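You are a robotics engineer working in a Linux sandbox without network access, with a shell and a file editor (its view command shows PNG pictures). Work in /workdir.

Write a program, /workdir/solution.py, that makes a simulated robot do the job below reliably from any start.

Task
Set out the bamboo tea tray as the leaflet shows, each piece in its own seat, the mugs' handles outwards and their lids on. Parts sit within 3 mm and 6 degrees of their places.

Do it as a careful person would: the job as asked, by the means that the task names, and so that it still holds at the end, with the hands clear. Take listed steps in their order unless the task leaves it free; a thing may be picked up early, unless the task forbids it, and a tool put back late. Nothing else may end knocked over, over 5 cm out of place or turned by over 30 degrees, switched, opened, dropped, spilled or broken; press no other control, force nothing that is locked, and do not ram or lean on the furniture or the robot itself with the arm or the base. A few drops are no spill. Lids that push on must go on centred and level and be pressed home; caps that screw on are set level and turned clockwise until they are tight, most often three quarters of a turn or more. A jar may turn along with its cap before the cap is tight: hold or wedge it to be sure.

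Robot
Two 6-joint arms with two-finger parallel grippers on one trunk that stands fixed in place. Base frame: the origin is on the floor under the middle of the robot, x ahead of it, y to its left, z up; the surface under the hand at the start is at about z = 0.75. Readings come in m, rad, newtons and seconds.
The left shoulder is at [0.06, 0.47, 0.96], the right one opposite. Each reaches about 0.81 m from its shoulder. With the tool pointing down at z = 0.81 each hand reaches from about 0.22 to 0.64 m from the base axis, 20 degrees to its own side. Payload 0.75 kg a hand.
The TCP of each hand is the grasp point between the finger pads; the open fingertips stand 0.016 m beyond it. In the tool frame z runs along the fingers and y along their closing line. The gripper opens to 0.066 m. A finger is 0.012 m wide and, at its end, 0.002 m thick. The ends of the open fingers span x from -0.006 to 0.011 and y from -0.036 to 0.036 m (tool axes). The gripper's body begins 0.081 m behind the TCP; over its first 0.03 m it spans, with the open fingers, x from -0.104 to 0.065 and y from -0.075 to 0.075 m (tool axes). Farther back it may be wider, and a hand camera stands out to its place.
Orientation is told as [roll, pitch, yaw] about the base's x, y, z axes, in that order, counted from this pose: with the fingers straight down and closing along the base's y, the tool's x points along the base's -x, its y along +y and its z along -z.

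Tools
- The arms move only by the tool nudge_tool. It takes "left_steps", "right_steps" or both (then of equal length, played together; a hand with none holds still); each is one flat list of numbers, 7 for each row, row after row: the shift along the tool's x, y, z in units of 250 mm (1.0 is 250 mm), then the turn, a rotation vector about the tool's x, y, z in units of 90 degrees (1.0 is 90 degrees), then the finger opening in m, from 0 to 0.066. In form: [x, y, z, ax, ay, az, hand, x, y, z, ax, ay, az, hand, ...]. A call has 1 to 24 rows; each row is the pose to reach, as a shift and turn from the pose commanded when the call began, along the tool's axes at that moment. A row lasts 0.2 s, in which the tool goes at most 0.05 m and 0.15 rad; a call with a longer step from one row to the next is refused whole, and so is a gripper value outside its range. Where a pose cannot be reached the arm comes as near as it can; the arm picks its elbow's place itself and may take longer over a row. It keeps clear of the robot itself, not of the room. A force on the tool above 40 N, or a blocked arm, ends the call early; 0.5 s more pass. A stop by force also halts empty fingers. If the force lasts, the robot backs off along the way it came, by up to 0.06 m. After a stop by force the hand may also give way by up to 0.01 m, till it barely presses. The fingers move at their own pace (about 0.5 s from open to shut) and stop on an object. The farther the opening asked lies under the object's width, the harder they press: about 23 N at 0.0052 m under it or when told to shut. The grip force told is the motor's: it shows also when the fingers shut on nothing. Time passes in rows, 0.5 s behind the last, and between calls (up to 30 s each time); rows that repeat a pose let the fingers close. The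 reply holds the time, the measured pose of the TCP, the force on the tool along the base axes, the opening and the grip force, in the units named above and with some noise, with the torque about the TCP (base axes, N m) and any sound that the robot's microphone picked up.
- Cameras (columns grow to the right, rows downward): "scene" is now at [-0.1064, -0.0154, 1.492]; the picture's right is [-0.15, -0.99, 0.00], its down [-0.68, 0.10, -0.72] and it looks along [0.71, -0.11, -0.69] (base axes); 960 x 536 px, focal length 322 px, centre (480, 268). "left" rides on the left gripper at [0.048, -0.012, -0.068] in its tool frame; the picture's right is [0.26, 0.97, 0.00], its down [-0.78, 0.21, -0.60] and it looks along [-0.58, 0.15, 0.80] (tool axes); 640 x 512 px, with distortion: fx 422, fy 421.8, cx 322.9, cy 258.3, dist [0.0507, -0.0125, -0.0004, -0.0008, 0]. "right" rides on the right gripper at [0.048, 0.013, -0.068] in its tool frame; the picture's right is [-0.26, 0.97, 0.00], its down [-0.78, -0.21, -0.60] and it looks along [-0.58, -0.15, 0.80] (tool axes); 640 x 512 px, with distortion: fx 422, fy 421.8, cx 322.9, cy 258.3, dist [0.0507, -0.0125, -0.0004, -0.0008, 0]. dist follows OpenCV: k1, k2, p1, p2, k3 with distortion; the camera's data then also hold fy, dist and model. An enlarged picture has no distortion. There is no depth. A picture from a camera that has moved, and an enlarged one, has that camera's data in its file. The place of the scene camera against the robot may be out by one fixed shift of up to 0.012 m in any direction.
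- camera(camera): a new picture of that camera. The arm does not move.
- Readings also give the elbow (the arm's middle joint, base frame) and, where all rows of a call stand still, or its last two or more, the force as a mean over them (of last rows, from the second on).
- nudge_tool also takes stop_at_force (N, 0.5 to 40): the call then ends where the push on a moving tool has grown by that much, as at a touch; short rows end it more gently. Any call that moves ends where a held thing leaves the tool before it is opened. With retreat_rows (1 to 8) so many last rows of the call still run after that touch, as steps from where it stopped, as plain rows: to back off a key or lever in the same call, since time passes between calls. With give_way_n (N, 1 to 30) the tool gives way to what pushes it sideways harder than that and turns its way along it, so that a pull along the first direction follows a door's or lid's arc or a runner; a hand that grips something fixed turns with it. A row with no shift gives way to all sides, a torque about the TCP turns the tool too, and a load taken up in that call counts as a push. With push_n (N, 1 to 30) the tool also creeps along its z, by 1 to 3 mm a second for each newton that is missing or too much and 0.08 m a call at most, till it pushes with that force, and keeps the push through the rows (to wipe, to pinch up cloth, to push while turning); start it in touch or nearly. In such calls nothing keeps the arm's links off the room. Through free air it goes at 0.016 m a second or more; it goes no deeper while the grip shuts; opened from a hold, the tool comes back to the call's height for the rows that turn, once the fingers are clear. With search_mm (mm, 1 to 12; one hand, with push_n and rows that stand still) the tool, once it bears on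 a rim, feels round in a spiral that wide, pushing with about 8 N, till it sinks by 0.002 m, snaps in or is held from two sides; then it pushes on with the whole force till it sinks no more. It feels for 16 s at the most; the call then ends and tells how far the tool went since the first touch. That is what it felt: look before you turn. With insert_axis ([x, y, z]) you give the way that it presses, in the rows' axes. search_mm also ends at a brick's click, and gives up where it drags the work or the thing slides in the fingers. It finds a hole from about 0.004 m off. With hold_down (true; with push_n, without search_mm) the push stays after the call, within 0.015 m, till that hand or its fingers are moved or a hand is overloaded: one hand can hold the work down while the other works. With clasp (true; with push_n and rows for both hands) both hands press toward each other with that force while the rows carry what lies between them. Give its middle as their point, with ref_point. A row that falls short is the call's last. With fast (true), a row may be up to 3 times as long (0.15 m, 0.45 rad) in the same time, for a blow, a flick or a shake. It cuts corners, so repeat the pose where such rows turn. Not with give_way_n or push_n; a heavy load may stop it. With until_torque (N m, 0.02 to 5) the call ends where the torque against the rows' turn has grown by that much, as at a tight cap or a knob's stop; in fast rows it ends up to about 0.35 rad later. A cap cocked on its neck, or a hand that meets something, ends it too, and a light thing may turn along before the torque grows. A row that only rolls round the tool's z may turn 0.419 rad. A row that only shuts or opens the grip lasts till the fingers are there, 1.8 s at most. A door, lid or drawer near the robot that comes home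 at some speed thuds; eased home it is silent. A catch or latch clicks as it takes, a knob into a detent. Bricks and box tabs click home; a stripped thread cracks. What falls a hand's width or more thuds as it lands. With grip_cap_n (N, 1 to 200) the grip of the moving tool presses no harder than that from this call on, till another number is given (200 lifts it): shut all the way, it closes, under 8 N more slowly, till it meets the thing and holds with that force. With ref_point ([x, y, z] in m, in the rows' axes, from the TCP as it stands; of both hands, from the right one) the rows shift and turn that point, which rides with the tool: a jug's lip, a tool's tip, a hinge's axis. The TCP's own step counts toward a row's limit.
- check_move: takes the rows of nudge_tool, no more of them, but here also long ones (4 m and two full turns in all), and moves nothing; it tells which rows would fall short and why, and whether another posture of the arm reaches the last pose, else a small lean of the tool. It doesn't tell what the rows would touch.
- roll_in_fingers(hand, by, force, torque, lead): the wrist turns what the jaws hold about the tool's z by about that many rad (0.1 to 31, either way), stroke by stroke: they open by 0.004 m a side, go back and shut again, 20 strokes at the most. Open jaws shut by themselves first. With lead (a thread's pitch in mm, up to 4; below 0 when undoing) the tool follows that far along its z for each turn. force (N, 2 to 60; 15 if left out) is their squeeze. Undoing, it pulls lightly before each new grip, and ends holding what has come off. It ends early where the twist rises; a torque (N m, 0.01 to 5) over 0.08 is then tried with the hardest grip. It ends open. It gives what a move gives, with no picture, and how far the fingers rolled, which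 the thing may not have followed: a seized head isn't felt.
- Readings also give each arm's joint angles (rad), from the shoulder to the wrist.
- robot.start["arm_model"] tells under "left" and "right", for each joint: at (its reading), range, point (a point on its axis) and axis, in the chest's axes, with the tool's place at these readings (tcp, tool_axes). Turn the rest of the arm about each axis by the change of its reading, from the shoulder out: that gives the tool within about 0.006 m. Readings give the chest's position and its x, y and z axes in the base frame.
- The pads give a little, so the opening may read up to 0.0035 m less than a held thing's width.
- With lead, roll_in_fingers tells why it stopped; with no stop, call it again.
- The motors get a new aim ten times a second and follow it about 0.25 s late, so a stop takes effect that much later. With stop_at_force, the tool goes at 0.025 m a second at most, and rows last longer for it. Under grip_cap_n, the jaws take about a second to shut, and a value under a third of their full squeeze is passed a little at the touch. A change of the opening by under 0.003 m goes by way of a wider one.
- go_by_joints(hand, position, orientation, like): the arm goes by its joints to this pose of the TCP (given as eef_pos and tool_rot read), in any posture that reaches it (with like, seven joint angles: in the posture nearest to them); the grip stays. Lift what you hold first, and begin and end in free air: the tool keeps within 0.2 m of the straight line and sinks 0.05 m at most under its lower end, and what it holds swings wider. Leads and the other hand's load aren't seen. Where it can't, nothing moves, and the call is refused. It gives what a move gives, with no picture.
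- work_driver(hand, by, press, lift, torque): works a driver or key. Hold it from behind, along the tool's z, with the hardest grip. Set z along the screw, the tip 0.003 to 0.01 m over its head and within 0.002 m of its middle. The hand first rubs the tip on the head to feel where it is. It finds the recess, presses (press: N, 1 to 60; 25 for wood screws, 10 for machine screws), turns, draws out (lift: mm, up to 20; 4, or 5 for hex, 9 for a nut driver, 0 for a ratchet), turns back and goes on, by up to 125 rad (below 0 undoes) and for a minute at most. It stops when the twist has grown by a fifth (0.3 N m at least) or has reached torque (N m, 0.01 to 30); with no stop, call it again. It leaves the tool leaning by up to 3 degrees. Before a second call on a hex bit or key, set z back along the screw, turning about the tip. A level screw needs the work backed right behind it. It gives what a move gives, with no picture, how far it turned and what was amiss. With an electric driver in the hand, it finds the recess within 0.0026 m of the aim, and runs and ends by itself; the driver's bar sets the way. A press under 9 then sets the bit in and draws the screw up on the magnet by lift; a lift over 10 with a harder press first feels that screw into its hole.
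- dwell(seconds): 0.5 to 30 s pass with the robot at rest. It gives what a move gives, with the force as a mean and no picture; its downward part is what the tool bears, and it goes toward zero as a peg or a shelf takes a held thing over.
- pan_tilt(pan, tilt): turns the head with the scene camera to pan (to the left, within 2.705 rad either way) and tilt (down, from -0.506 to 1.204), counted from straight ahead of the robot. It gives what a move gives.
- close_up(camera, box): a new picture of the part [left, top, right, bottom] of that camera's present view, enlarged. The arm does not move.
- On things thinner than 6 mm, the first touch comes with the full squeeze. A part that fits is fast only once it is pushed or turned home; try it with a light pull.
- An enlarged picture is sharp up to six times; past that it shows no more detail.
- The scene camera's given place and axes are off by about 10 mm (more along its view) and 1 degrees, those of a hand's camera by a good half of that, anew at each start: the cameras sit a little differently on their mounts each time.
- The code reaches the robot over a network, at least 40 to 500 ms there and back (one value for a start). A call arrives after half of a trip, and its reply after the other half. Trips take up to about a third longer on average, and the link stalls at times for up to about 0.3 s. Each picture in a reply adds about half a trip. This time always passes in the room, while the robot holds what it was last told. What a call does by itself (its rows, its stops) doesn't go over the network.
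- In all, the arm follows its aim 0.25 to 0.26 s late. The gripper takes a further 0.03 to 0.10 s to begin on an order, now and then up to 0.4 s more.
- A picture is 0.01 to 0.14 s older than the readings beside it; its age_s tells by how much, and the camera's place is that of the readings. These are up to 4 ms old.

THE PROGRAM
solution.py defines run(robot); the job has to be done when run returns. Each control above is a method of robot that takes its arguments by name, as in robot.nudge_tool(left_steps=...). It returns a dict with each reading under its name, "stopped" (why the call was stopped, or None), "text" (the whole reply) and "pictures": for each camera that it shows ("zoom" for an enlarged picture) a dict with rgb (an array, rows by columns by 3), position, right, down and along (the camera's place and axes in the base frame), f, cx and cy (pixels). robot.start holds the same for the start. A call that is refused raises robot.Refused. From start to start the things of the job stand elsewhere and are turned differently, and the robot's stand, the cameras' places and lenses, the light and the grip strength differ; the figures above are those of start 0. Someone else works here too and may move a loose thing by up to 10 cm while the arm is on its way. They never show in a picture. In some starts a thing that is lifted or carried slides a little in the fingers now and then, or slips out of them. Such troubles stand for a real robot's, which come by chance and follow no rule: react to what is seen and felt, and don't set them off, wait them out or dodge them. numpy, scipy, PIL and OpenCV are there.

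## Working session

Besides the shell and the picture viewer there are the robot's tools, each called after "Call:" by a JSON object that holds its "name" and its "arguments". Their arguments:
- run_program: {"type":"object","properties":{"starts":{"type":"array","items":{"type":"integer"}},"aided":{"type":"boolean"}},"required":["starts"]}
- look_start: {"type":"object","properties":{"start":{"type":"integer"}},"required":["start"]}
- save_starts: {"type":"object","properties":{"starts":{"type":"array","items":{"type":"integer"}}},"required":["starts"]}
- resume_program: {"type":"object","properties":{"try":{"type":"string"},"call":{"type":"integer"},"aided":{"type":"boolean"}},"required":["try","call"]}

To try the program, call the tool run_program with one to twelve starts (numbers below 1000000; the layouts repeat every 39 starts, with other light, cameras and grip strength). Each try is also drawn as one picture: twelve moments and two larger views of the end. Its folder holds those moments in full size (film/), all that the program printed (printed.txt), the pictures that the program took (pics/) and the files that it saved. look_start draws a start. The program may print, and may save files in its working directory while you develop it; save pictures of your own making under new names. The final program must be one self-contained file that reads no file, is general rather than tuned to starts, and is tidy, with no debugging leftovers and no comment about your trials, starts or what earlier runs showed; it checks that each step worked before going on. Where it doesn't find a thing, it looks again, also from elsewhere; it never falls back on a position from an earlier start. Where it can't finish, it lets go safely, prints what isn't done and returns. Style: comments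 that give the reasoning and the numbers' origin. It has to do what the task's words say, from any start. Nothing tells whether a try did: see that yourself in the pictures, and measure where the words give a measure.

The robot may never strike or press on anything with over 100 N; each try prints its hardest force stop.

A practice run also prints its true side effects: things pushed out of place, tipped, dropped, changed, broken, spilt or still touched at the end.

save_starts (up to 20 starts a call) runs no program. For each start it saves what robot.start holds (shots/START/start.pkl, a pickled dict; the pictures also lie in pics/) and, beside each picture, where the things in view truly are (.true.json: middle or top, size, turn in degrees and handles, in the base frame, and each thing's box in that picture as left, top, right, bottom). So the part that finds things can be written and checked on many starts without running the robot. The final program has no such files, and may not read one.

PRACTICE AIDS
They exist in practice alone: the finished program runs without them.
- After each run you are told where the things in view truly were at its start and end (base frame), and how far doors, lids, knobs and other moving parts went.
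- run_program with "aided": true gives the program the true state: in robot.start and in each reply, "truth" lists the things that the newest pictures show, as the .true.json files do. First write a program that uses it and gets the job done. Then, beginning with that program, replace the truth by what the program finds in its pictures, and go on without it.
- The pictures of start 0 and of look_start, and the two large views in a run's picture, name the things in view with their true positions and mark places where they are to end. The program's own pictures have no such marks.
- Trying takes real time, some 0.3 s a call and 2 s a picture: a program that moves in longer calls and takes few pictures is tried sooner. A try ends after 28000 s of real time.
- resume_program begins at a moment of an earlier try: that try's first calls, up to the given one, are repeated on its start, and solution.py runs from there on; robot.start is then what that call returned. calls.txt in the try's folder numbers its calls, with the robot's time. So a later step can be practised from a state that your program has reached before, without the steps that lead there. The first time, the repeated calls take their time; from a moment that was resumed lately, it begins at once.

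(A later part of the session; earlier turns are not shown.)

```bash
cd /workdir && cat src/o_job.py
```

```text
# --------------------------------------------------------------------------
# The job.
# --------------------------------------------------------------------------

def leaflet(tray):
    """The seats in the leaflet's order.  Within its steps those come first that others would bar."""
    organiser = Seat("organiser", tray, (*ORGANISER_POCKET, 6), 10, 0.6)
    sticks = [Seat("coffee stick" if x > 70 else "sugar stick", tray, (x, y, 17), 23, 0.7, (0, 8))
              for x, y in STICK_HOLES]
    dividers = [Seat("divider", organiser, (-0.3, y, 4), 36, 0.4, (0, 8, 16)) for y in DIVIDER_GROOVES]
    milk = [Seat("milk", tray, (x, y, 6), 10, 0.9) for x, y in MILK_POCKETS]
    cartons = [Seat(colour + " carton", organiser, (0, y, 4), 52, 0.7, (0, 8, 15, 22))
               for colour, y in (("red", 50), ("yellow", 0), ("green", -50))]
    spoons = [Seat("spoon", tray, (-50, y, 11), 8, 0.9) for y in SPOON_GROOVES]
    mugs = [Seat("mug", tray, (x, y, 8), 8, 0.9) for x, y in MUG_POCKETS[::-1]]
    infusers = [Seat("infuser", mug, (0, 0, 33), 52, 1.5) for mug in mugs]
    lids = [Seat("lid", infuser, (0, 0, 59), 5, 0.6) for infuser in infusers]
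    return [[organiser], sticks, dividers, milk, cartons, spoons, mugs, infusers, lids]


class Job:
    TRIES = 18  # for each seat; a route with relays takes up to three, and a search counts as much
    TIME = 8000  # seconds, some four times what the job takes
    PULL = 40 * MM  # of the 50 mm by which a thing may end out of place

    def __init__(self, robot):
        self.scene, self.rng = Scene(), np.random.default_rng(0)
        self.arms = self.scene.arms = [Arm(robot, self.scene.belief, side) for side in SIDES]
        self.eyes, self.moves = Eyes(robot, self.scene), Moves(robot, self.scene, self.rng)
        self.steps = leaflet(self.scene.tray)
        self.seats = [seat for step in self.steps for seat in step]
        self.tries = collections.Counter()
        self.slid = 0.0  # how far along x the hands have moved the tray

    def attempt(self, action, *args):
        """Does something, and tells whether that went without trouble."""
        try:
            action(*args)
        except Rethink:
            pass
        except Exception:  # besides Trouble, a picture or a plan may leave nothing to reckon with
            self.recover()
            return False
        return True

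    def begin(self):
        for arm in self.arms:
            self.moves.resync(arm)
        self.eyes.open()
        self.eyes.survey()
        pixel = self.eyes.wide.pixels(self.scene.home)
        for arm in self.arms:
            self.attempt(self.moves.calibrate, arm)
        self.scene.home = self.eyes.wide.on_level(pixel, TABLE_Z)  # the hands have told where the camera is
        self.recover()

    def tray_shift(self, seats):
        """How far along x the tray has to go before some seats are filled.

        Beyond x = 0.47 its far row is near the end of the arms' reach, and beyond 0.52 out of it.
        So it is drawn nearer.  If that takes more than PULL, it goes back once that row is filled.
        """
        x = self.scene.tray.pose[0, 3]
        berth, far_row = x - self.slid, seats[0].kind.name not in ("spoon", "mug", "infuser", "lid")
        goal = min(max(berth - self.PULL, 0.44) if berth > 0.47 else berth, 0.5 if far_row else 0.58)
        back = not far_row and self.slid < -self.PULL - 7 * MM
        return goal - x if goal < x - 8 * MM or back and goal > x + 7 * MM else 0.0

    def bring_tray(self, shift):
        """Slides the tray, or first carries off a piece that lies in its way.

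        On a short pull such a piece is only touched so low that it slides along; a long one
        would push it off the counter.
        """
        tray = self.scene.tray
        start, goal = tray.pose[0, 3], shifted(tray.pose, shift * X)
        short = max(start - self.scene.home[0] + self.PULL + 8 * MM, 0)
        barring = [piece for piece in self.scene.pieces
                   if piece.known and piece.parent is None and not piece.kind.is_slim
                   and distances(tray.kind.solids, apply(inv(goal) @ piece.pose, piece.kind.skin)).min() < 4 * MM]
        if barring and not -short < shift < 0:
            found = self.route_aside(barring, Aside(apply(tray.pose, np.sign(shift) * 0.17 * X), 0.22))
            if found:
                if self.carry(*found):
                    self.recover()
                return
            shift = -short if shift < 0 else 0.0
        if abs(shift) > 6 * MM:
            self.attempt(self.slide_tray, shift)
            self.slid += np.clip(tray.pose[0, 3] - start, *sorted((0, 1.2 * shift)))

    def slide_tray(self, shift):
        """Pinches the tray by the rib between the spoons' grooves, and moves it along x."""
        tray, terrain = self.scene.tray, Terrain(self.scene)
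        grips = grips_of(tray.kind).shunning(tray.tried_grips)
        tools = tray.pose @ grips.poses
        costs = np.array([effort(side, tools, 40 * MM) + effort(side, shifted(tools, shift * X), 40 * MM)
                          + terrain.crowding(side, tools, grips.openings[0]) + grips.costs for side in SIDES])
        if not np.isfinite(costs.min()):
            return
        side, index = np.unravel_index(np.argmin(costs), costs.shape)
        arm, grip = self.arms[side], grips.poses[index]

        def check(place):
            if self.eyes.check(arm, tray) is False or np.linalg.norm(tray.pose[:3, 3] - place) > 15 * MM:
                raise Trouble("the tray is not where it should be")

        place = tray.pose[:3, 3].copy()
        self.moves.make_way_for(arm, tray.middle)
        arm.opening = grips.openings[index]
        self.moves.travel(arm, shifted(tray.pose @ grip, 40 * MM * Z))
        if not self.eyes.glance():
            raise Trouble("something has been moved")
        check(place)
        arm.glide([shifted(tray.pose @ grip, 12 * MM * Z)], Arm.APPROACH)
        check(place)
        tray.tried_grips.append(grip)
        arm.reach_in(shifted(tray.pose @ grip, 10 * MM * Z), tray.pose @ grip)
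        arm.set_fingers(0)
        if arm.width < grips.widths[index] - 6 * MM:
            raise Trouble(f"the {arm.side} hand missed the tray")
        start = arm.pose
        arm.glide([shifted(start, shift * X)], Arm.CREEP, free=False)
        # The tray's friction holds the hand back by some millimetres; they are asked for once more.
        behind = np.clip(shift - (arm.pose - start)[0, 3], -8 * MM, 8 * MM)
        arm.glide([shifted(start, (shift + 0.7 * behind) * X)], Arm.CREEP, free=False)
        tray.local = shifted(tray.local, (arm.pose - start)[:3, 3] * [1, 1, 0])
        tray.loosen(tray.nudge(5.0))
        arm.let_go(grips.openings[index])
        arm.glide([shifted(arm.pose, 30 * MM * Z)], Arm.APPROACH)
        check(place + shift * X)
        tray.tried_grips.clear()
        self.recover()

    def review(self):
        """Notes which seats are filled."""
        for seat in self.seats:
            piece = seat.piece
            if not (piece and piece.lodged and seat.carrier() and not seat.is_open()):
                seat.piece = next(filter(seat.holds, self.scene.pieces), None)
                if piece:
                    piece.lodged = False
            if seat.piece:
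                seat.lodge()

    def loose(self, kind):
        seated = [seat.piece for seat in self.seats]
        return [piece for piece in self.scene.pieces if piece.kind is kind and piece not in seated]

    def next_route(self, seats):
        """The cheapest route of a loose piece to the first of some seats that has one.

        Of two like pieces, the one that is left over has to get to the other seat, so that counts too.
        """
        held = [arm.held for arm in self.arms if arm.held]

        def routes_to(seat):
            routes = [Route(self.scene, piece, seat, self.rng) for piece in self.loose(seat.kind)
                      if piece.known and (piece in held if held else piece.merit >= SURE and not piece.toppled)]
            return [(route, leg) for route in routes for leg in [route.first_leg()] if leg]

        for seat in seats:
            found = routes_to(seat)
            if found:
                rest = [pair for twin in seats if twin.kind is seat.kind and twin is not seat and len(found) > 1
                        for pair in routes_to(twin)]
                costs = [leg.cost + min([30] + [then.cost for other, then in rest if other.piece is not route.piece])
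                         for route, leg in found]
                return found[np.argmin(costs)]
        return None

    def clearing_route(self, seats):
        """The route aside of a piece that bars another's way; that of a later step may leave its seat."""
        scene = self.scene
        kept = [seat.piece for seat in self.seats[:self.seats.index(seats[-1])]]
        for seat, piece in ((seat, piece) for seat in seats for piece in self.loose(seat.kind) if piece.known):
            ends = np.array([piece.middle, seat.pose()[:3, 3]])
            gaps = {other: distances(other.kind.solids, apply(inv(other.pose), ends)).min()
                    for other in scene.pieces
                    if other.known and other is not piece and other not in kept and not other.kind.is_slim}
            near = sorted((other for other in gaps if gaps[other] < 0.13), key=gaps.get)
            if not near or not Route(scene, piece, seat, self.rng, near).first_leg():
                continue
            for other in near[::-1]:  # those stay that do no harm
                fewer = [each for each in near if each is not other]
                if fewer and Route(scene, piece, seat, self.rng, fewer).first_leg():
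                    near = fewer
            found = self.route_aside(sorted(near, key=lambda each: -each.middle[2]), Aside(piece.middle))
            if found:
                return found
        return None

    def uncovering_route(self, seats):
        """The route aside of a piece that may hide one that no look has found; tall and far ones hide most."""
        if all(piece.known for seat in seats for piece in self.loose(seat.kind)):
            return None
        shadows = {piece: (piece.middle[2] - TABLE_Z) * piece.kind.girth * piece.middle[0]
                   for piece in self.scene.pieces
                   if piece.known and not (piece.handled or piece.lodged or piece.kind.is_slim)}
        return self.route_aside(sorted(shadows, key=shadows.get, reverse=True))

    def route_aside(self, pieces, aside=None):
        """The route of the first of some pieces that can be taken aside; by default, from where it is."""
        for piece in pieces:
            route = Route(self.scene, piece, aside or Aside(piece.middle), self.rng)
            leg = route.first_leg()
            if leg:
                return route, leg
        return None

    def set_down(self, arm):
        """Lowers what a hand holds onto a low and roomy spot near it, just as it hangs, and lets go."""
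        count, terrain, hand = 1500, Terrain(self.scene, [arm.held]), hand_points(arm.side, round(arm.width, 2))
        skin = apply(inv(arm.pose) @ arm.held.pose, arm.held.kind.skin)
        shifts = self.rng.normal(0, 0.14, (count, 3)) * [1, 1, 0]
        tools = shifted(np.tile(arm.pose, (count, 1, 1)), shifts)
        tools[:, :3, :3] = about(2, self.rng.uniform(-0.6, 0.6, count)) @ arm.pose[:3, :3]
        room = terrain.headroom(tools, np.vstack([skin, hand[::4]]))
        tools[:, 2, 3] -= room[:, 2] - 2 * MM
        fall = spread_over(tools, skin)[..., 2].min(axis=1) - TABLE_Z
        cost = (effort(arm.side, tools, 40 * MM) + 5 * np.linalg.norm(shifts, axis=1) + fall / (4 * MM)
                + 2 * (room[:, 4] < room[:, 2] - 3 * MM) + 10 * self.scene.brink(tools[:, :3, 3]))
        cost[~self.scene.open_ground.ravel()[terrain.cells(tools[:, :3, 3])]] = np.inf
        if not np.isfinite(cost.min()):
            return
        tool = tools[np.argmin(cost)]
        self.moves.make_way_for(arm, tool[:3, 3])
        self.moves.travel(arm, shifted(tool, 30 * MM * Z))
        # It may not hang as thought, so the hand goes down till it is held up, by some 10 N at most.
        for _ in range(14):
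            goal = shifted(arm.pose, -8 * MM * Z)
            if terrain.headroom(goal[None], hand)[0, 2] < 0:
                break
            arm.glide([goal], 1.5 * Arm.CREEP, free=False)
            if arm.miss(goal)[2] < -4.5 * MM:
                break
        self.release(arm)

    @staticmethod
    def release(arm):
        if arm.held:
            arm.held.forget()
        arm.let_go(arm.width + 2 * FINGER_GAP)

    def back_off(self, arm):
        """Lifts a hand clear of the deepest seat, and parks it unless it still holds a piece."""
        if arm.has_lost_it() or not arm.held and not arm.opening:
            self.release(arm)
        if not self.moves.is_parked(arm):
            arm.move(hoisted(arm, arm.pose, min(arm.pose[2, 3] + 0.06, 0.92)), Arm.APPROACH, free=False)
        if not arm.held:
            return self.moves.park(arm)
        arm.held.loosen(arm.held.nudge(3.0))
        arm.hop()
        if self.eyes.check(arm, arm.held) is False:
            self.set_down(arm)
            self.moves.park(arm)

    def recover(self):
        """After trouble: backs both hands off and looks at everything anew."""
        for arm in sorted(self.arms, key=lambda arm: bool(arm.held)):
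            for _ in range(3):
                with contextlib.suppress(Trouble):
                    self.back_off(arm)
                    break
        self.eyes.survey()

    def empty_hands(self):
        for arm in self.arms:
            if arm.held:
                self.attempt(self.set_down, arm)
        self.recover()

    def carry(self, route, leg):
        for seat in self.seats:
            if seat.piece is route.piece:
                seat.piece = None
        if self.attempt(Carry(self.moves, self.eyes, route).run, leg):
            return True
        route.piece.tried_grips.append(leg.grip)
        if route.holder:  # twice in trouble with the same hold
            self.empty_hands()
        return False

    def advance(self, seats):
        """Takes one step toward filling one of some seats."""
        empty = not any(arm.held for arm in self.arms)
        shift, slide = self.tray_shift(seats), (self.scene.tray, seats[0].kind)
        if empty and shift and self.tries[slide] < 6:
            self.tries[slide] += 1
            return self.bring_tray(shift)
        if empty and any(seat.carrier().misses > 1 for seat in seats):
            self.tries.update(seats)
            if self.attempt(self.inspect) and not all(seat.carrier() for seat in seats):
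                return
        found = self.next_route(seats)
        if not found and empty and self.tries[seats[0]] >= 3:  # not before a look from close by
            found = self.clearing_route(seats) or self.uncovering_route(seats)
        if not found:
            self.tries.update(3 * seats)
            self.empty_hands()
            wanted = [(seat, piece) for seat in seats for piece in self.loose(seat.kind)]
            if not any(self.moves.seek_in(seat, piece) for seat, piece in wanted
                       if piece.handled and not piece.known):
                self.attempt(self.moves.hunt, list(dict.fromkeys(piece for _, piece in wanted)))
            return
        route, leg = found
        self.tries[route.seat if route.seat in seats else seats[0]] += 1
        # What a piece hid may show now; a mug's handle shows best with the arms out of the way.
        if self.carry(route, leg) and (route.seat not in seats or route.seat.is_open()):
            self.recover()

    def work(self):
        """Fills the seats in the leaflet's order, as far as they can be filled."""
        while max(arm.time for arm in self.arms) < self.TIME:
            self.review()
            wanted = [[seat for seat in step
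                       if not seat.piece and seat.carrier() and self.tries[seat] < self.TRIES]
                      for step in self.steps]
            seats = next(filter(None, wanted), None)
            if not seats:
                return
            if not self.attempt(self.advance, seats):
                self.tries.update(3 * seats)

    def inspect(self):
        """Looks over the tray from all sides, and gives up the pieces that most looks miss in their seats."""
        votes = collections.Counter()
        filled = [seat for seat in self.seats if seat.piece and not self.scene.is_covered(seat.piece)]
        for x, y in ((70, 127), (75, 30), (75, -35), (60, -128), (-62, -96), (-50, 0), (-62, 96)):
            view = self.moves.vantage(apply(self.scene.tray.pose, np.array([x, y, 40]) * MM), self.arms)
            if view:
                for seat in filled:
                    seat.piece.misses = 0
                    seat.piece.loosen(seat.piece.nudge(1.0))
                verdicts = self.scene.observe(view)
                for seat in filled:
                    if verdicts.get(seat.piece) or seat.piece.misses:
                        votes[seat] += 1 if verdicts[seat.piece] and seat.holds(seat.piece) else -1
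                        seat.lodge()
        for seat in filled:
            if votes[seat] < -1:
                for piece in self.scene.pieces:
                    if piece.parent is seat.piece:
                        piece.put(piece.pose, piece.nudge(2.0), beside=self.scene.tray)
                seat.piece.forget()
                seat.piece = None
        self.recover()
        self.review()
        return votes

    def finish(self):
        """Leaves the hands empty and clear, and tells what is not done."""
        if any(arm.held for arm in self.arms):
            self.empty_hands()
        for arm in self.arms:
            if not self.moves.is_parked(arm):
                self.attempt(self.moves.park, arm)
        self.review()
        for seat in self.seats:
            if not seat.piece:
                print(f"Not done: a {seat.kind.name} is not in its seat.")


def run(robot):
    job = Job(robot)
    try:
        job.begin()
        for _ in range(3):
            job.work()
            if job.attempt(job.inspect) and all(seat.piece for seat in job.seats):
                break
            job.tries.clear()
    except Trouble as trouble:
        print(f"Stopped: {trouble}.")
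    finally:
        job.finish()
```

```bash
cd /workdir && cat src/h_scene.py
```

```text
# --------------------------------------------------------------------------
# The scene: all things, kept up to date from the pictures.
# --------------------------------------------------------------------------

PIECES = (["red carton", "yellow carton", "green carton", "mug", "mug", "organiser"]
          + ["infuser"] * 2 + ["lid"] * 2 + ["spoon"] * 2 + ["milk"] * 2
          + ["sugar stick"] * 2 + ["coffee stick"] * 2 + ["divider"] * 2)  # the plainest to see first
# The counter's working area, in m about where the tray first lies.
COUNTER_LOW, COUNTER_HIGH = np.array([-0.24, -0.66]), np.array([0.27, 0.64])
BASE_PLATE = (0.186, 0.838)  # the front and the top of the plate that carries the arms, each 5 mm out
# Radius and top of an arm's foot and of its turret, each with the room that the robot keeps around it.
ARM_BASE = ((0.116, 0.876), (0.08, 1.03))
CONFIRMED = 0.5  # support of a true fit is 0.6 to 1; that of a chance fit stays under 0.45
SURE = 0.75  # the merit of nine in ten true finds is higher; that of a look-alike stays lower


def fingers_alone(views):
    """A view that shows black what is dark in all of several views, and the rest like the counter."""
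    light = np.max([view.soft.sum(axis=2) for view in views], axis=0)
    bright = cv2.threshold(np.uint8(np.clip(35 * np.log(light + 1), 0, 255)), 0, 1, cv2.THRESH_OTSU)[1]
    labels = cv2.connectedComponents(bright)[1]
    ground = np.uint8(labels == np.bincount(labels[bright > 0]).argmax())
    # Along the outline the grey levels are kept, which place it to a part of a pixel.
    darkest, lightest = cv2.erode(light, np.ones((7, 7))), widened(light, 3)
    rim = widened(ground, 2) > cv2.erode(ground, np.ones((5, 5)))
    share = np.where(rim, (light - darkest) / (lightest - darkest + 1), ground)
    view = copy.copy(views[-1])
    view.soft = np.float32(BLACK + share[..., None] * np.subtract(COUNTER, BLACK))
    return view


def print_contrasts(view, piece, bodies):
    """How ragged a picture is across a piece's print, and where that would be were it upended."""
    lines = np.array([piece.kind.inked, piece.kind.inked * [1, 1, -1] + 2 * piece.mesh.middle])
    points = apply(piece.pose, lines)
    pixels, depths = view.pixels(points), view.local(points)[..., 2]
    flat = pixels.reshape(-1, 2)
    shown = Sight(view, bodies, flat).cast(flat)[0].reshape(depths.shape) > depths - 1 * MM
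    facing = unit(lines[0].mean(axis=1) * [1, 1, 0]) @ unit(apply(inv(piece.pose), view.pose[:3, 3]))
    sharp = np.linalg.norm(np.diff(pixels, axis=2), axis=-1).min(axis=(0, 2)) > 1.5
    usable = (shown & view.inside(pixels)).all(axis=(0, 2)) & (facing > 0.5) & sharp
    if usable.sum() < 3:
        return 0.0, 0.0
    steps = [np.abs(np.diff(log_colour(view.sample(half[usable])).mean(axis=2))) for half in pixels]
    return tuple(np.median(half, axis=1).mean() for half in steps)  # a shadow's edge is a single step


class Scene:
    def __init__(self):
        self.belief = Belief()
        self.camera = Frame(self.belief)
        self.boards = [Thing(self.belief, KINDS[name]) for name in ("tray", "left mat", "right mat")]
        self.tray, self.right_mat = self.boards[0], self.boards[2]
        self.pieces = [Thing(self.belief, KINDS[name]) for name in PIECES]
        self.arms = []
        self.home = None  # where the tray was first seen
        self.clutter = self.suspected = self.open_ground = None  # by the terrain's cells; see chart

    def things(self):
        return [thing for thing in self.boards + self.pieces if thing.known]

    def bodies(self, but=None):
        return ([thing for thing in self.things() if thing is not but]
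                + [body for arm in self.arms for body in arm.veils()])

    def on_counter(self, points):
        if self.home is None:
            return np.all(np.abs(points[..., :2] - [0.55, 0]) < [0.45, 0.8], axis=-1)
        local = points[..., :2] - self.home[:2]
        return np.all((local > COUNTER_LOW) & (local < COUNTER_HIGH), axis=-1)

    def brink(self, points):
        """A cost for setting things down within 0.1 m of the counter's front edge, where they may fall off."""
        return np.clip(1 - (points[..., 0] - self.home[0] - COUNTER_LOW[0]) / 0.1, 0, 1)

    def ground(self, points):
        """The height of the counter or board under each point; pockets count as filled."""
        height = np.full(len(points), TABLE_Z)
        for board in self.boards:
            if board.known:
                local = apply(inv(board.pose), points)
                for _, middle, half in board.kind.solids:
                    over = np.all(np.abs(local - middle)[:, :2] < half[:2], axis=1)
                    height[over] = np.maximum(height[over], TABLE_Z + middle[2] + half[2])
        return height

    def gap(self, kind, pose):
        """How far a thing could sink before it met the counter or a board."""
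        points = apply(pose, kind.skin)
        return (points[:, 2] - (TABLE_Z if kind.is_board else self.ground(points))).min()

    def has_room(self, kind, pose):
        """Whether a thing could be there: on the counter, and not inside another of its class."""
        points = apply(pose, kind.skin)
        if kind.is_board:
            side = {"tray": 0, "left mat": 1, "right mat": -1}[kind.name]
            return side == 0 or side * (pose[1, 3] - self.home[1]) > 0.2
        gaps = [distances(other.kind.solids, apply(inv(other.pose), points))
                for other in self.pieces if other.known]
        return self.on_counter(pose[:3, 3]) and all(gap.min() > -6 * MM and np.mean(gap < 2 * MM) < 0.25
                                                    for gap in gaps)

    def take(self, view, thing, fit):
        # Model and lens errors are about 0.15 mm.  The distance follows from the size in the
        # picture, which blur and model may put out by twice that.
        sight = apply(inv(fit.pose), view.pose[:3, 3]) - thing.mesh.middle
        floor = thing.slack(0.15 * MM / thing.mesh.radius, 0.15 * MM)
        floor[3:, 3:] += np.outer(sight, sight) * (0.3 * MM / thing.mesh.radius) ** 2
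        self.belief.absorb(view.camera, thing, fit, floor)
        thing.misses = 0

    def follow(self, view, thing):
        """Checks a thing against a picture and refines the estimate; None if it is out of sight."""
        others = self.bodies(but=thing)
        doubt = self.belief.doubt(view.camera, thing)
        fit = Fit(view, thing.mesh, thing.pose, doubt + thing.nudge(0.4), others)
        if fit.count < Fit.FEWEST:
            return None
        push = thing.nudge(1.5 if thing.lodged and thing.name != "mug" else 4.0)
        if fit.presence < 0.7:  # it may have been pushed, or have slid in the fingers
            second = Fit(view, thing.mesh, thing.pose, doubt + push, others)
            if second.presence > fit.presence + 0.12 and second.score() > 1.2 * fit.score():
                fit = second
        thing.fit = fit
        if fit.presence < CONFIRMED:
            thing.misses += fit.count > 0.3 * fit.total and fit.presence < 0.4
            return False
        blur = doubt + thing.nudge(0.2)
        surprise = fit.offset @ fit.info @ np.linalg.solve(np.eye(6) + blur @ fit.info, fit.offset)
        if surprise > 20:
            thing.loosen(0.6 * push)
        self.take(view, thing, fit)
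        if thing.name == "mug":
            self.read_handle(view, thing, others)
        elif thing.kind.inked is not None and not thing.oriented and not thing.lodged:
            self.read_print(view, thing, others)
        return True

    @staticmethod
    def read_print(view, piece, others):
        """Tells top from foot.  The print's contrast is 0.07 or more, a plain face's under 0.035."""
        contrasts = print_contrasts(view, piece, [piece] + others)
        piece.oriented = max(contrasts) > 2.5 * min(contrasts) + 0.03
        if piece.oriented and contrasts[1] > contrasts[0]:
            piece.put(piece.pose @ piece.kind.upended, piece.nudge(1.0), piece.parent, view.camera)

    def read_handle(self, view, mug, others):
        """Tells which way a mug's handle points; its round body fits a picture at any turn."""
        if view.focal * 10 * MM < 8 * view.local(mug.middle)[2]:  # the handle is under 8 pixels thick
            return
        others = others + [Body(CUP, mug.pose)]
        prior = spreads(np.array([0.3, 0.3, 6]) * DEG, 0.4 * MM, 45 * MM * Z)
        own = Fit(view, HANDLE, mug.pose, prior, others)
        if mug.oriented and (own.count < 0.25 * own.total or own.presence > 0.55):
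            best = own
        else:
            best = max([own] + [Fit(view, HANDLE, mug.pose @ twin, prior, others) for twin in mug.kind.twins],
                       key=Fit.score)
        if best.presence > 0.62 and best.count > max(0.25 * best.total, 35):
            turned_by = turn_vector((inv(mug.pose) @ best.pose)[:3, :3])[2]
            if abs(turned_by) > 3 * DEG:
                mug.local = mug.local @ pose_of(turn(turned_by * Z))
                mug.loosen(spreads(2 * DEG * Z, 0) + mug.nudge(0.5))
            mug.oriented = True

    def refind(self, view, piece):
        """Tries other poses of a loose piece on a close picture; tells whether it is there at all."""
        kind, piece.known = piece.kind, False
        search, fits = Search(view, self), []
        own = search.tried(kind, piece.pose, spreads(2 * DEG, 1 * MM, piece.mesh.middle))
        unsure = own.presence < 0.6 or piece.toppled or max(piece.merit, own.merit) < SURE
        for stage in range(3 * unsure):
            if max((fit.merit for fit in fits), default=0) < kind.usual - 0.05:
                fits += self.candidates([search], kind, 1, stage, piece.middle)
        best = max(fits, key=Fit.evidence, default=own)
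        axis = np.outer([0, 2 * kind.mesh.middle[2]], Z)  # a mug's turn about it is left to read_handle
        spun = kind.twins and np.abs(apply(best.pose, axis) - apply(own.pose, axis)).max() < 6 * MM
        if best.merit > 0.6 and best.presence > own.presence + 0.05 and not (spun and piece.oriented):
            own, merit = best, piece.merit
            self.enter(view, piece, best)
            piece.merit = merit
        piece.merit, piece.known = max(piece.merit, own.merit), own.presence > CONFIRMED
        return piece.known

    def weigh_ends(self, view, piece):
        """By how much a picture favours a piece's pose over the same end for end, along its own z."""
        prior, others = piece.slack(7 * DEG, 3 * MM), self.bodies(but=piece)
        own, upended = (Fit(view, piece.mesh, pose, prior, others)
                        for pose in (piece.pose, piece.pose @ piece.kind.upended))
        return (own.score() - upended.score()) * piece.pose[:3, 2], upended.pose

    def find_among(self, view, piece, poses, prior, parent):
        """Tries a piece in some poses on what carries it; tells whether it was found."""
        others = self.bodies(but=piece)
        best = max((Fit(view, piece.mesh, pose, prior, others) for pose in poses),
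                   key=lambda fit: fit.score() - (np.linalg.norm(fit.offset[:3]) > 25 * DEG))
        found = best.support > 0.6 and best.presence > 0.72  # of so many tries, one may pass 0.6 by chance
        if found:
            piece.put(best.pose, prior / 2, parent)
            self.follow(view, piece)
        return found

    def refind_held(self, view, piece):
        """Tries a held piece swivelled and slid in the fingers."""
        tool = piece.parent.pose
        poses = [shifted(turned_about(piece.pose, apply(tool, PAD), angle * tool[:3, 1]), -slide * Z)
                 for angle in np.arange(-60, 61, 12) * DEG for slide in (0, 8 * MM)]
        return self.find_among(view, piece, poses, piece.nudge(4.0), piece.parent)

    def follow_fingers(self, views, arm):
        """The empty fingers, alike in several of a hand's pictures, tell how its camera sits."""
        view, fingers = fingers_alone(views), arm.fingers()
        doubt = self.belief.doubt(view.camera, arm.linkage) + spreads(0.003, 2 * MM)
        # From a wrong distance only one finger would be matched, so several are tried.
        fit = max((Fit(view, fingers.mesh, shifted(fingers.pose, depth * MM * view.pose[:3, 2]), doubt, [])
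                   for depth in (-10, 0, 10)), key=lambda fit: fit.support)
        if fit.support > 0.45:
            self.belief.absorb(view.camera, arm.linkage, fit, spreads(0.004, 0.3 * MM))
        return fit.support > 0.45

    def is_covered(self, thing):
        """Under its lid so little of an infuser shows that a fit would lead its estimate astray."""
        return thing.name == "infuser" and any(piece.parent is thing for piece in self.pieces)

    def observe(self, view):
        """Follows all that a picture shows, from the largest down, which steadies the camera."""
        def size(thing):
            pixels = view.pixels(apply(thing.pose, thing.kind.skin))
            depth = view.local(thing.middle)[2]
            share = view.inside(pixels).mean()
            return share * thing.mesh.radius / max(depth, 0.05) if depth > 0 else 0.0

        sizes = {thing: size(thing) for thing in self.things() if not self.is_covered(thing)}
        return {thing: self.follow(view, thing) for thing in sorted(sizes, key=lambda t: -sizes[t])
                if sizes[thing] * view.focal > 7}

    def enter(self, view, thing, fit):
        """Takes a newly found thing into the estimate."""
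        if thing.kind.is_board:  # it lies flat on the counter, which tells the camera's height and tilt
            yaw = np.arctan2(fit.pose[1, 0], fit.pose[0, 0])
            pose = pose_of(turn(yaw * Z), np.append(fit.pose[:2, 3], TABLE_Z))
            thing.put(pose, spreads([5e-4, 5e-4, 0.3], [0.3, 0.3, 0.1 * MM]))
        else:
            thing.put(fit.pose, thing.slack(10 * DEG, 4 * MM), beside=view.camera)
            thing.oriented, thing.toppled = self.is_held_fast(thing), fit.pose[2, 2] < 0.8
        thing.merit, fit.pull = fit.merit, np.zeros(6)
        self.take(view, thing, fit)

    def holders(self, kind):
        """The places on the right mat that keep sticks and dividers upright."""
        places = RACK_HOLES if "stick" in kind.name else DIVIDER_SLOTS if kind.name == "divider" else []
        return [self.right_mat.pose @ pose_of(pos=np.array([x, y, MAT_TOP]) * MM)
                for x, y in places if self.right_mat.known]

    def is_held_fast(self, piece):
        return piece.parent is not None or any(np.linalg.norm(place[:3, 3] - piece.pose[:3, 3]) < 5 * MM
                                               for place in self.holders(piece.kind))

    def chart(self, view):
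        """Charts from a wide picture how high other things may stand, and where the counter is bare.

        Nothing can stand higher on a spot than the picture shows something foreign above it.
        Where a known thing hides the spot itself, such a height is only suspected.  It hides
        nothing that is higher than its own top, for that would be before it.
        """
        tops = np.max([np.float32(apply(body.pose, body.mesh.points)[:, 2].max())
                       * widened(silhouette(view, [body]), 3) for body in self.bodies()], axis=0)
        known = tops > 0
        around = (widened(silhouette(view, [self.tray]), 45) > 0) & ~known
        light, hue = brightness_and_hue(log_colour(cv2.GaussianBlur(view.soft, (0, 0), 0.7)))
        light, hue = light - np.median(light[around]), hue - np.median(hue[around], axis=0)
        rough = np.hypot(*(cv2.Sobel(light, cv2.CV_32F, k, 1 - k) / 8 for k in (0, 1)))
        foreign = ((np.abs(light + 0.1) > 0.5) | (np.linalg.norm(hue, axis=2) > 0.13)
                   | (rough > 0.045)) & ~known
        foreign = cv2.morphologyEx(foreign.astype(np.uint8), cv2.MORPH_CLOSE, np.ones((7, 7)))
        # Bare counter runs on to the tray; a patch of its colour inside an outline does not.
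        labels = cv2.connectedComponents(1 - foreign, connectivity=4)[1]
        foreign = labels != np.bincount(labels[around & (foreign == 0)]).argmax()
        shown = np.where(known, 0, np.where(foreign, 1, -1)).astype(np.float32)
        step = 3
        grid = np.moveaxis(np.indices(np.array(Terrain.SHAPE) // step), 0, -1) * step + 1
        grid = Terrain.CORNER + Terrain.CELL * grid
        rises = np.arange(0, 0.3, 6 * MM)
        columns = []
        for z in TABLE_Z + rises:
            pixels = view.pixels(np.dstack([grid, np.full(grid.shape[:2], z)])).astype(np.float32)
            columns.append(cv2.remap(np.where(known & (tops < z - 20 * MM), np.float32(-1), shown),
                                     pixels, None, cv2.INTER_NEAREST))
        columns = np.array(columns)
        standing = np.array([np.cumsum(gaps, axis=0) < 2 for gaps in (columns <= 0, columns < 0)])
        heights = TABLE_Z + np.max(rises[:, None, None] * (standing & (columns > 0)), axis=1)
        heights[:, grid[..., 0] < self.home[0] + COUNTER_LOW[0] + 0.03] = TABLE_Z
        heights[:, grid[..., 0] < BASE_PLATE[0]] = BASE_PLATE[1]
        for shoulder, (radius, top) in itertools.product(SHOULDER.values(), ARM_BASE):
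            heights[:, np.linalg.norm(grid - shoulder[:2], axis=-1) < radius] = top
        bare = cv2.erode(((columns[0] <= 0) & self.on_counter(grid)).astype(np.uint8), np.ones((5, 5)))
        self.clutter, self.suspected, self.open_ground = (
            np.kron(cells, np.ones((step, step), cells.dtype)) for cells in (*np.float32(heights), bare > 0))
        for thing, cells in itertools.product(self.things(), (self.clutter, self.suspected)):
            # Where a known thing stands, nothing else does.
            corners = (apply(thing.pose, thing.mesh.points)[:, :2] - Terrain.CORNER) / Terrain.CELL
            outline = cv2.convexHull(np.round(corners[:, ::-1]).astype(np.int32))
            cv2.fillConvexPoly(cells, outline, TABLE_Z)
            cv2.polylines(cells, [outline], True, TABLE_Z, 13)

    def search(self, views, things, weakest=0.52):
        """Looks for those of some things that are not known; plain cases first, so that they hide less."""
        wanted = [thing for thing in things if not thing.known]
        searches = [Search(view, self) for view in views if wanted]
        doubtful = {thing.kind: [] for thing in wanted}

        def accept(kind, fit, least):
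            missing = [thing for thing in wanted if thing.kind is kind and not thing.known]
            # A piece that was lost from a hand is near by; what resembles it far off is something else.
            likely = [thing for thing in missing if fit.merit >= SURE or not thing.handled
                      or np.linalg.norm((thing.pose - fit.pose)[:2, 3]) < 0.3]
            if likely and fit.merit > max(least, weakest) and self.has_room(kind, fit.pose):
                self.enter(fit.view, likely[0], fit)
                for search in searches:
                    search.cover(likely[:1])
            return all(thing.known for thing in missing)

        for stage in (0, 0, 1, 2):
            for kind in doubtful:
                count = sum(thing.kind is kind and not thing.known for thing in wanted)
                for fit in self.candidates(searches, kind, count, stage):
                    doubtful[kind].append(fit)
                    if accept(kind, fit, kind.usual - 0.1):
                        break
            for kind, fits in doubtful.items() if stage else ():
                for fit in sorted(fits, key=Fit.evidence, reverse=True):
                    accept(kind, fit, kind.usual - 0.2 if stage == 1 else 0)

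    def candidates(self, searches, kind, count, stage, near=None):
        """Fits of a kind of thing, from the most promising spots on; only those near a point, if given."""
        def wanted(place):
            return near is None or np.linalg.norm(place - near) < 45 * MM + kind.mesh.radius

        if not count:
            return
        for pose in self.holders(kind) if stage == 0 else ():
            if near is None or np.linalg.norm((pose[:3, 3] - near)[:2]) < 20 * MM:
                yield max((search.tried(kind, pose, spreads(2 * DEG, 1 * MM)) for search in searches),
                          key=lambda fit: fit.merit)
        spots = [(promise, pixel, search) for search in searches
                 for promise, pixel in search.spots(kind, count + 3)]
        tried = []
        for _, pixel, search in sorted(spots, key=lambda spot: -spot[0]):
            place = search.view.on_level(pixel, TABLE_Z + kind.mesh.middle[2])
            if (len(tried) < count + 3 and search.free[int(pixel[1]), int(pixel[0])] and wanted(place)
                    and all(np.linalg.norm(place - other) > kind.girth / 3 for other in tried)):
                tried.append(place)
                yield from filter(None, [search.best(kind, pixel, stage)])
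```

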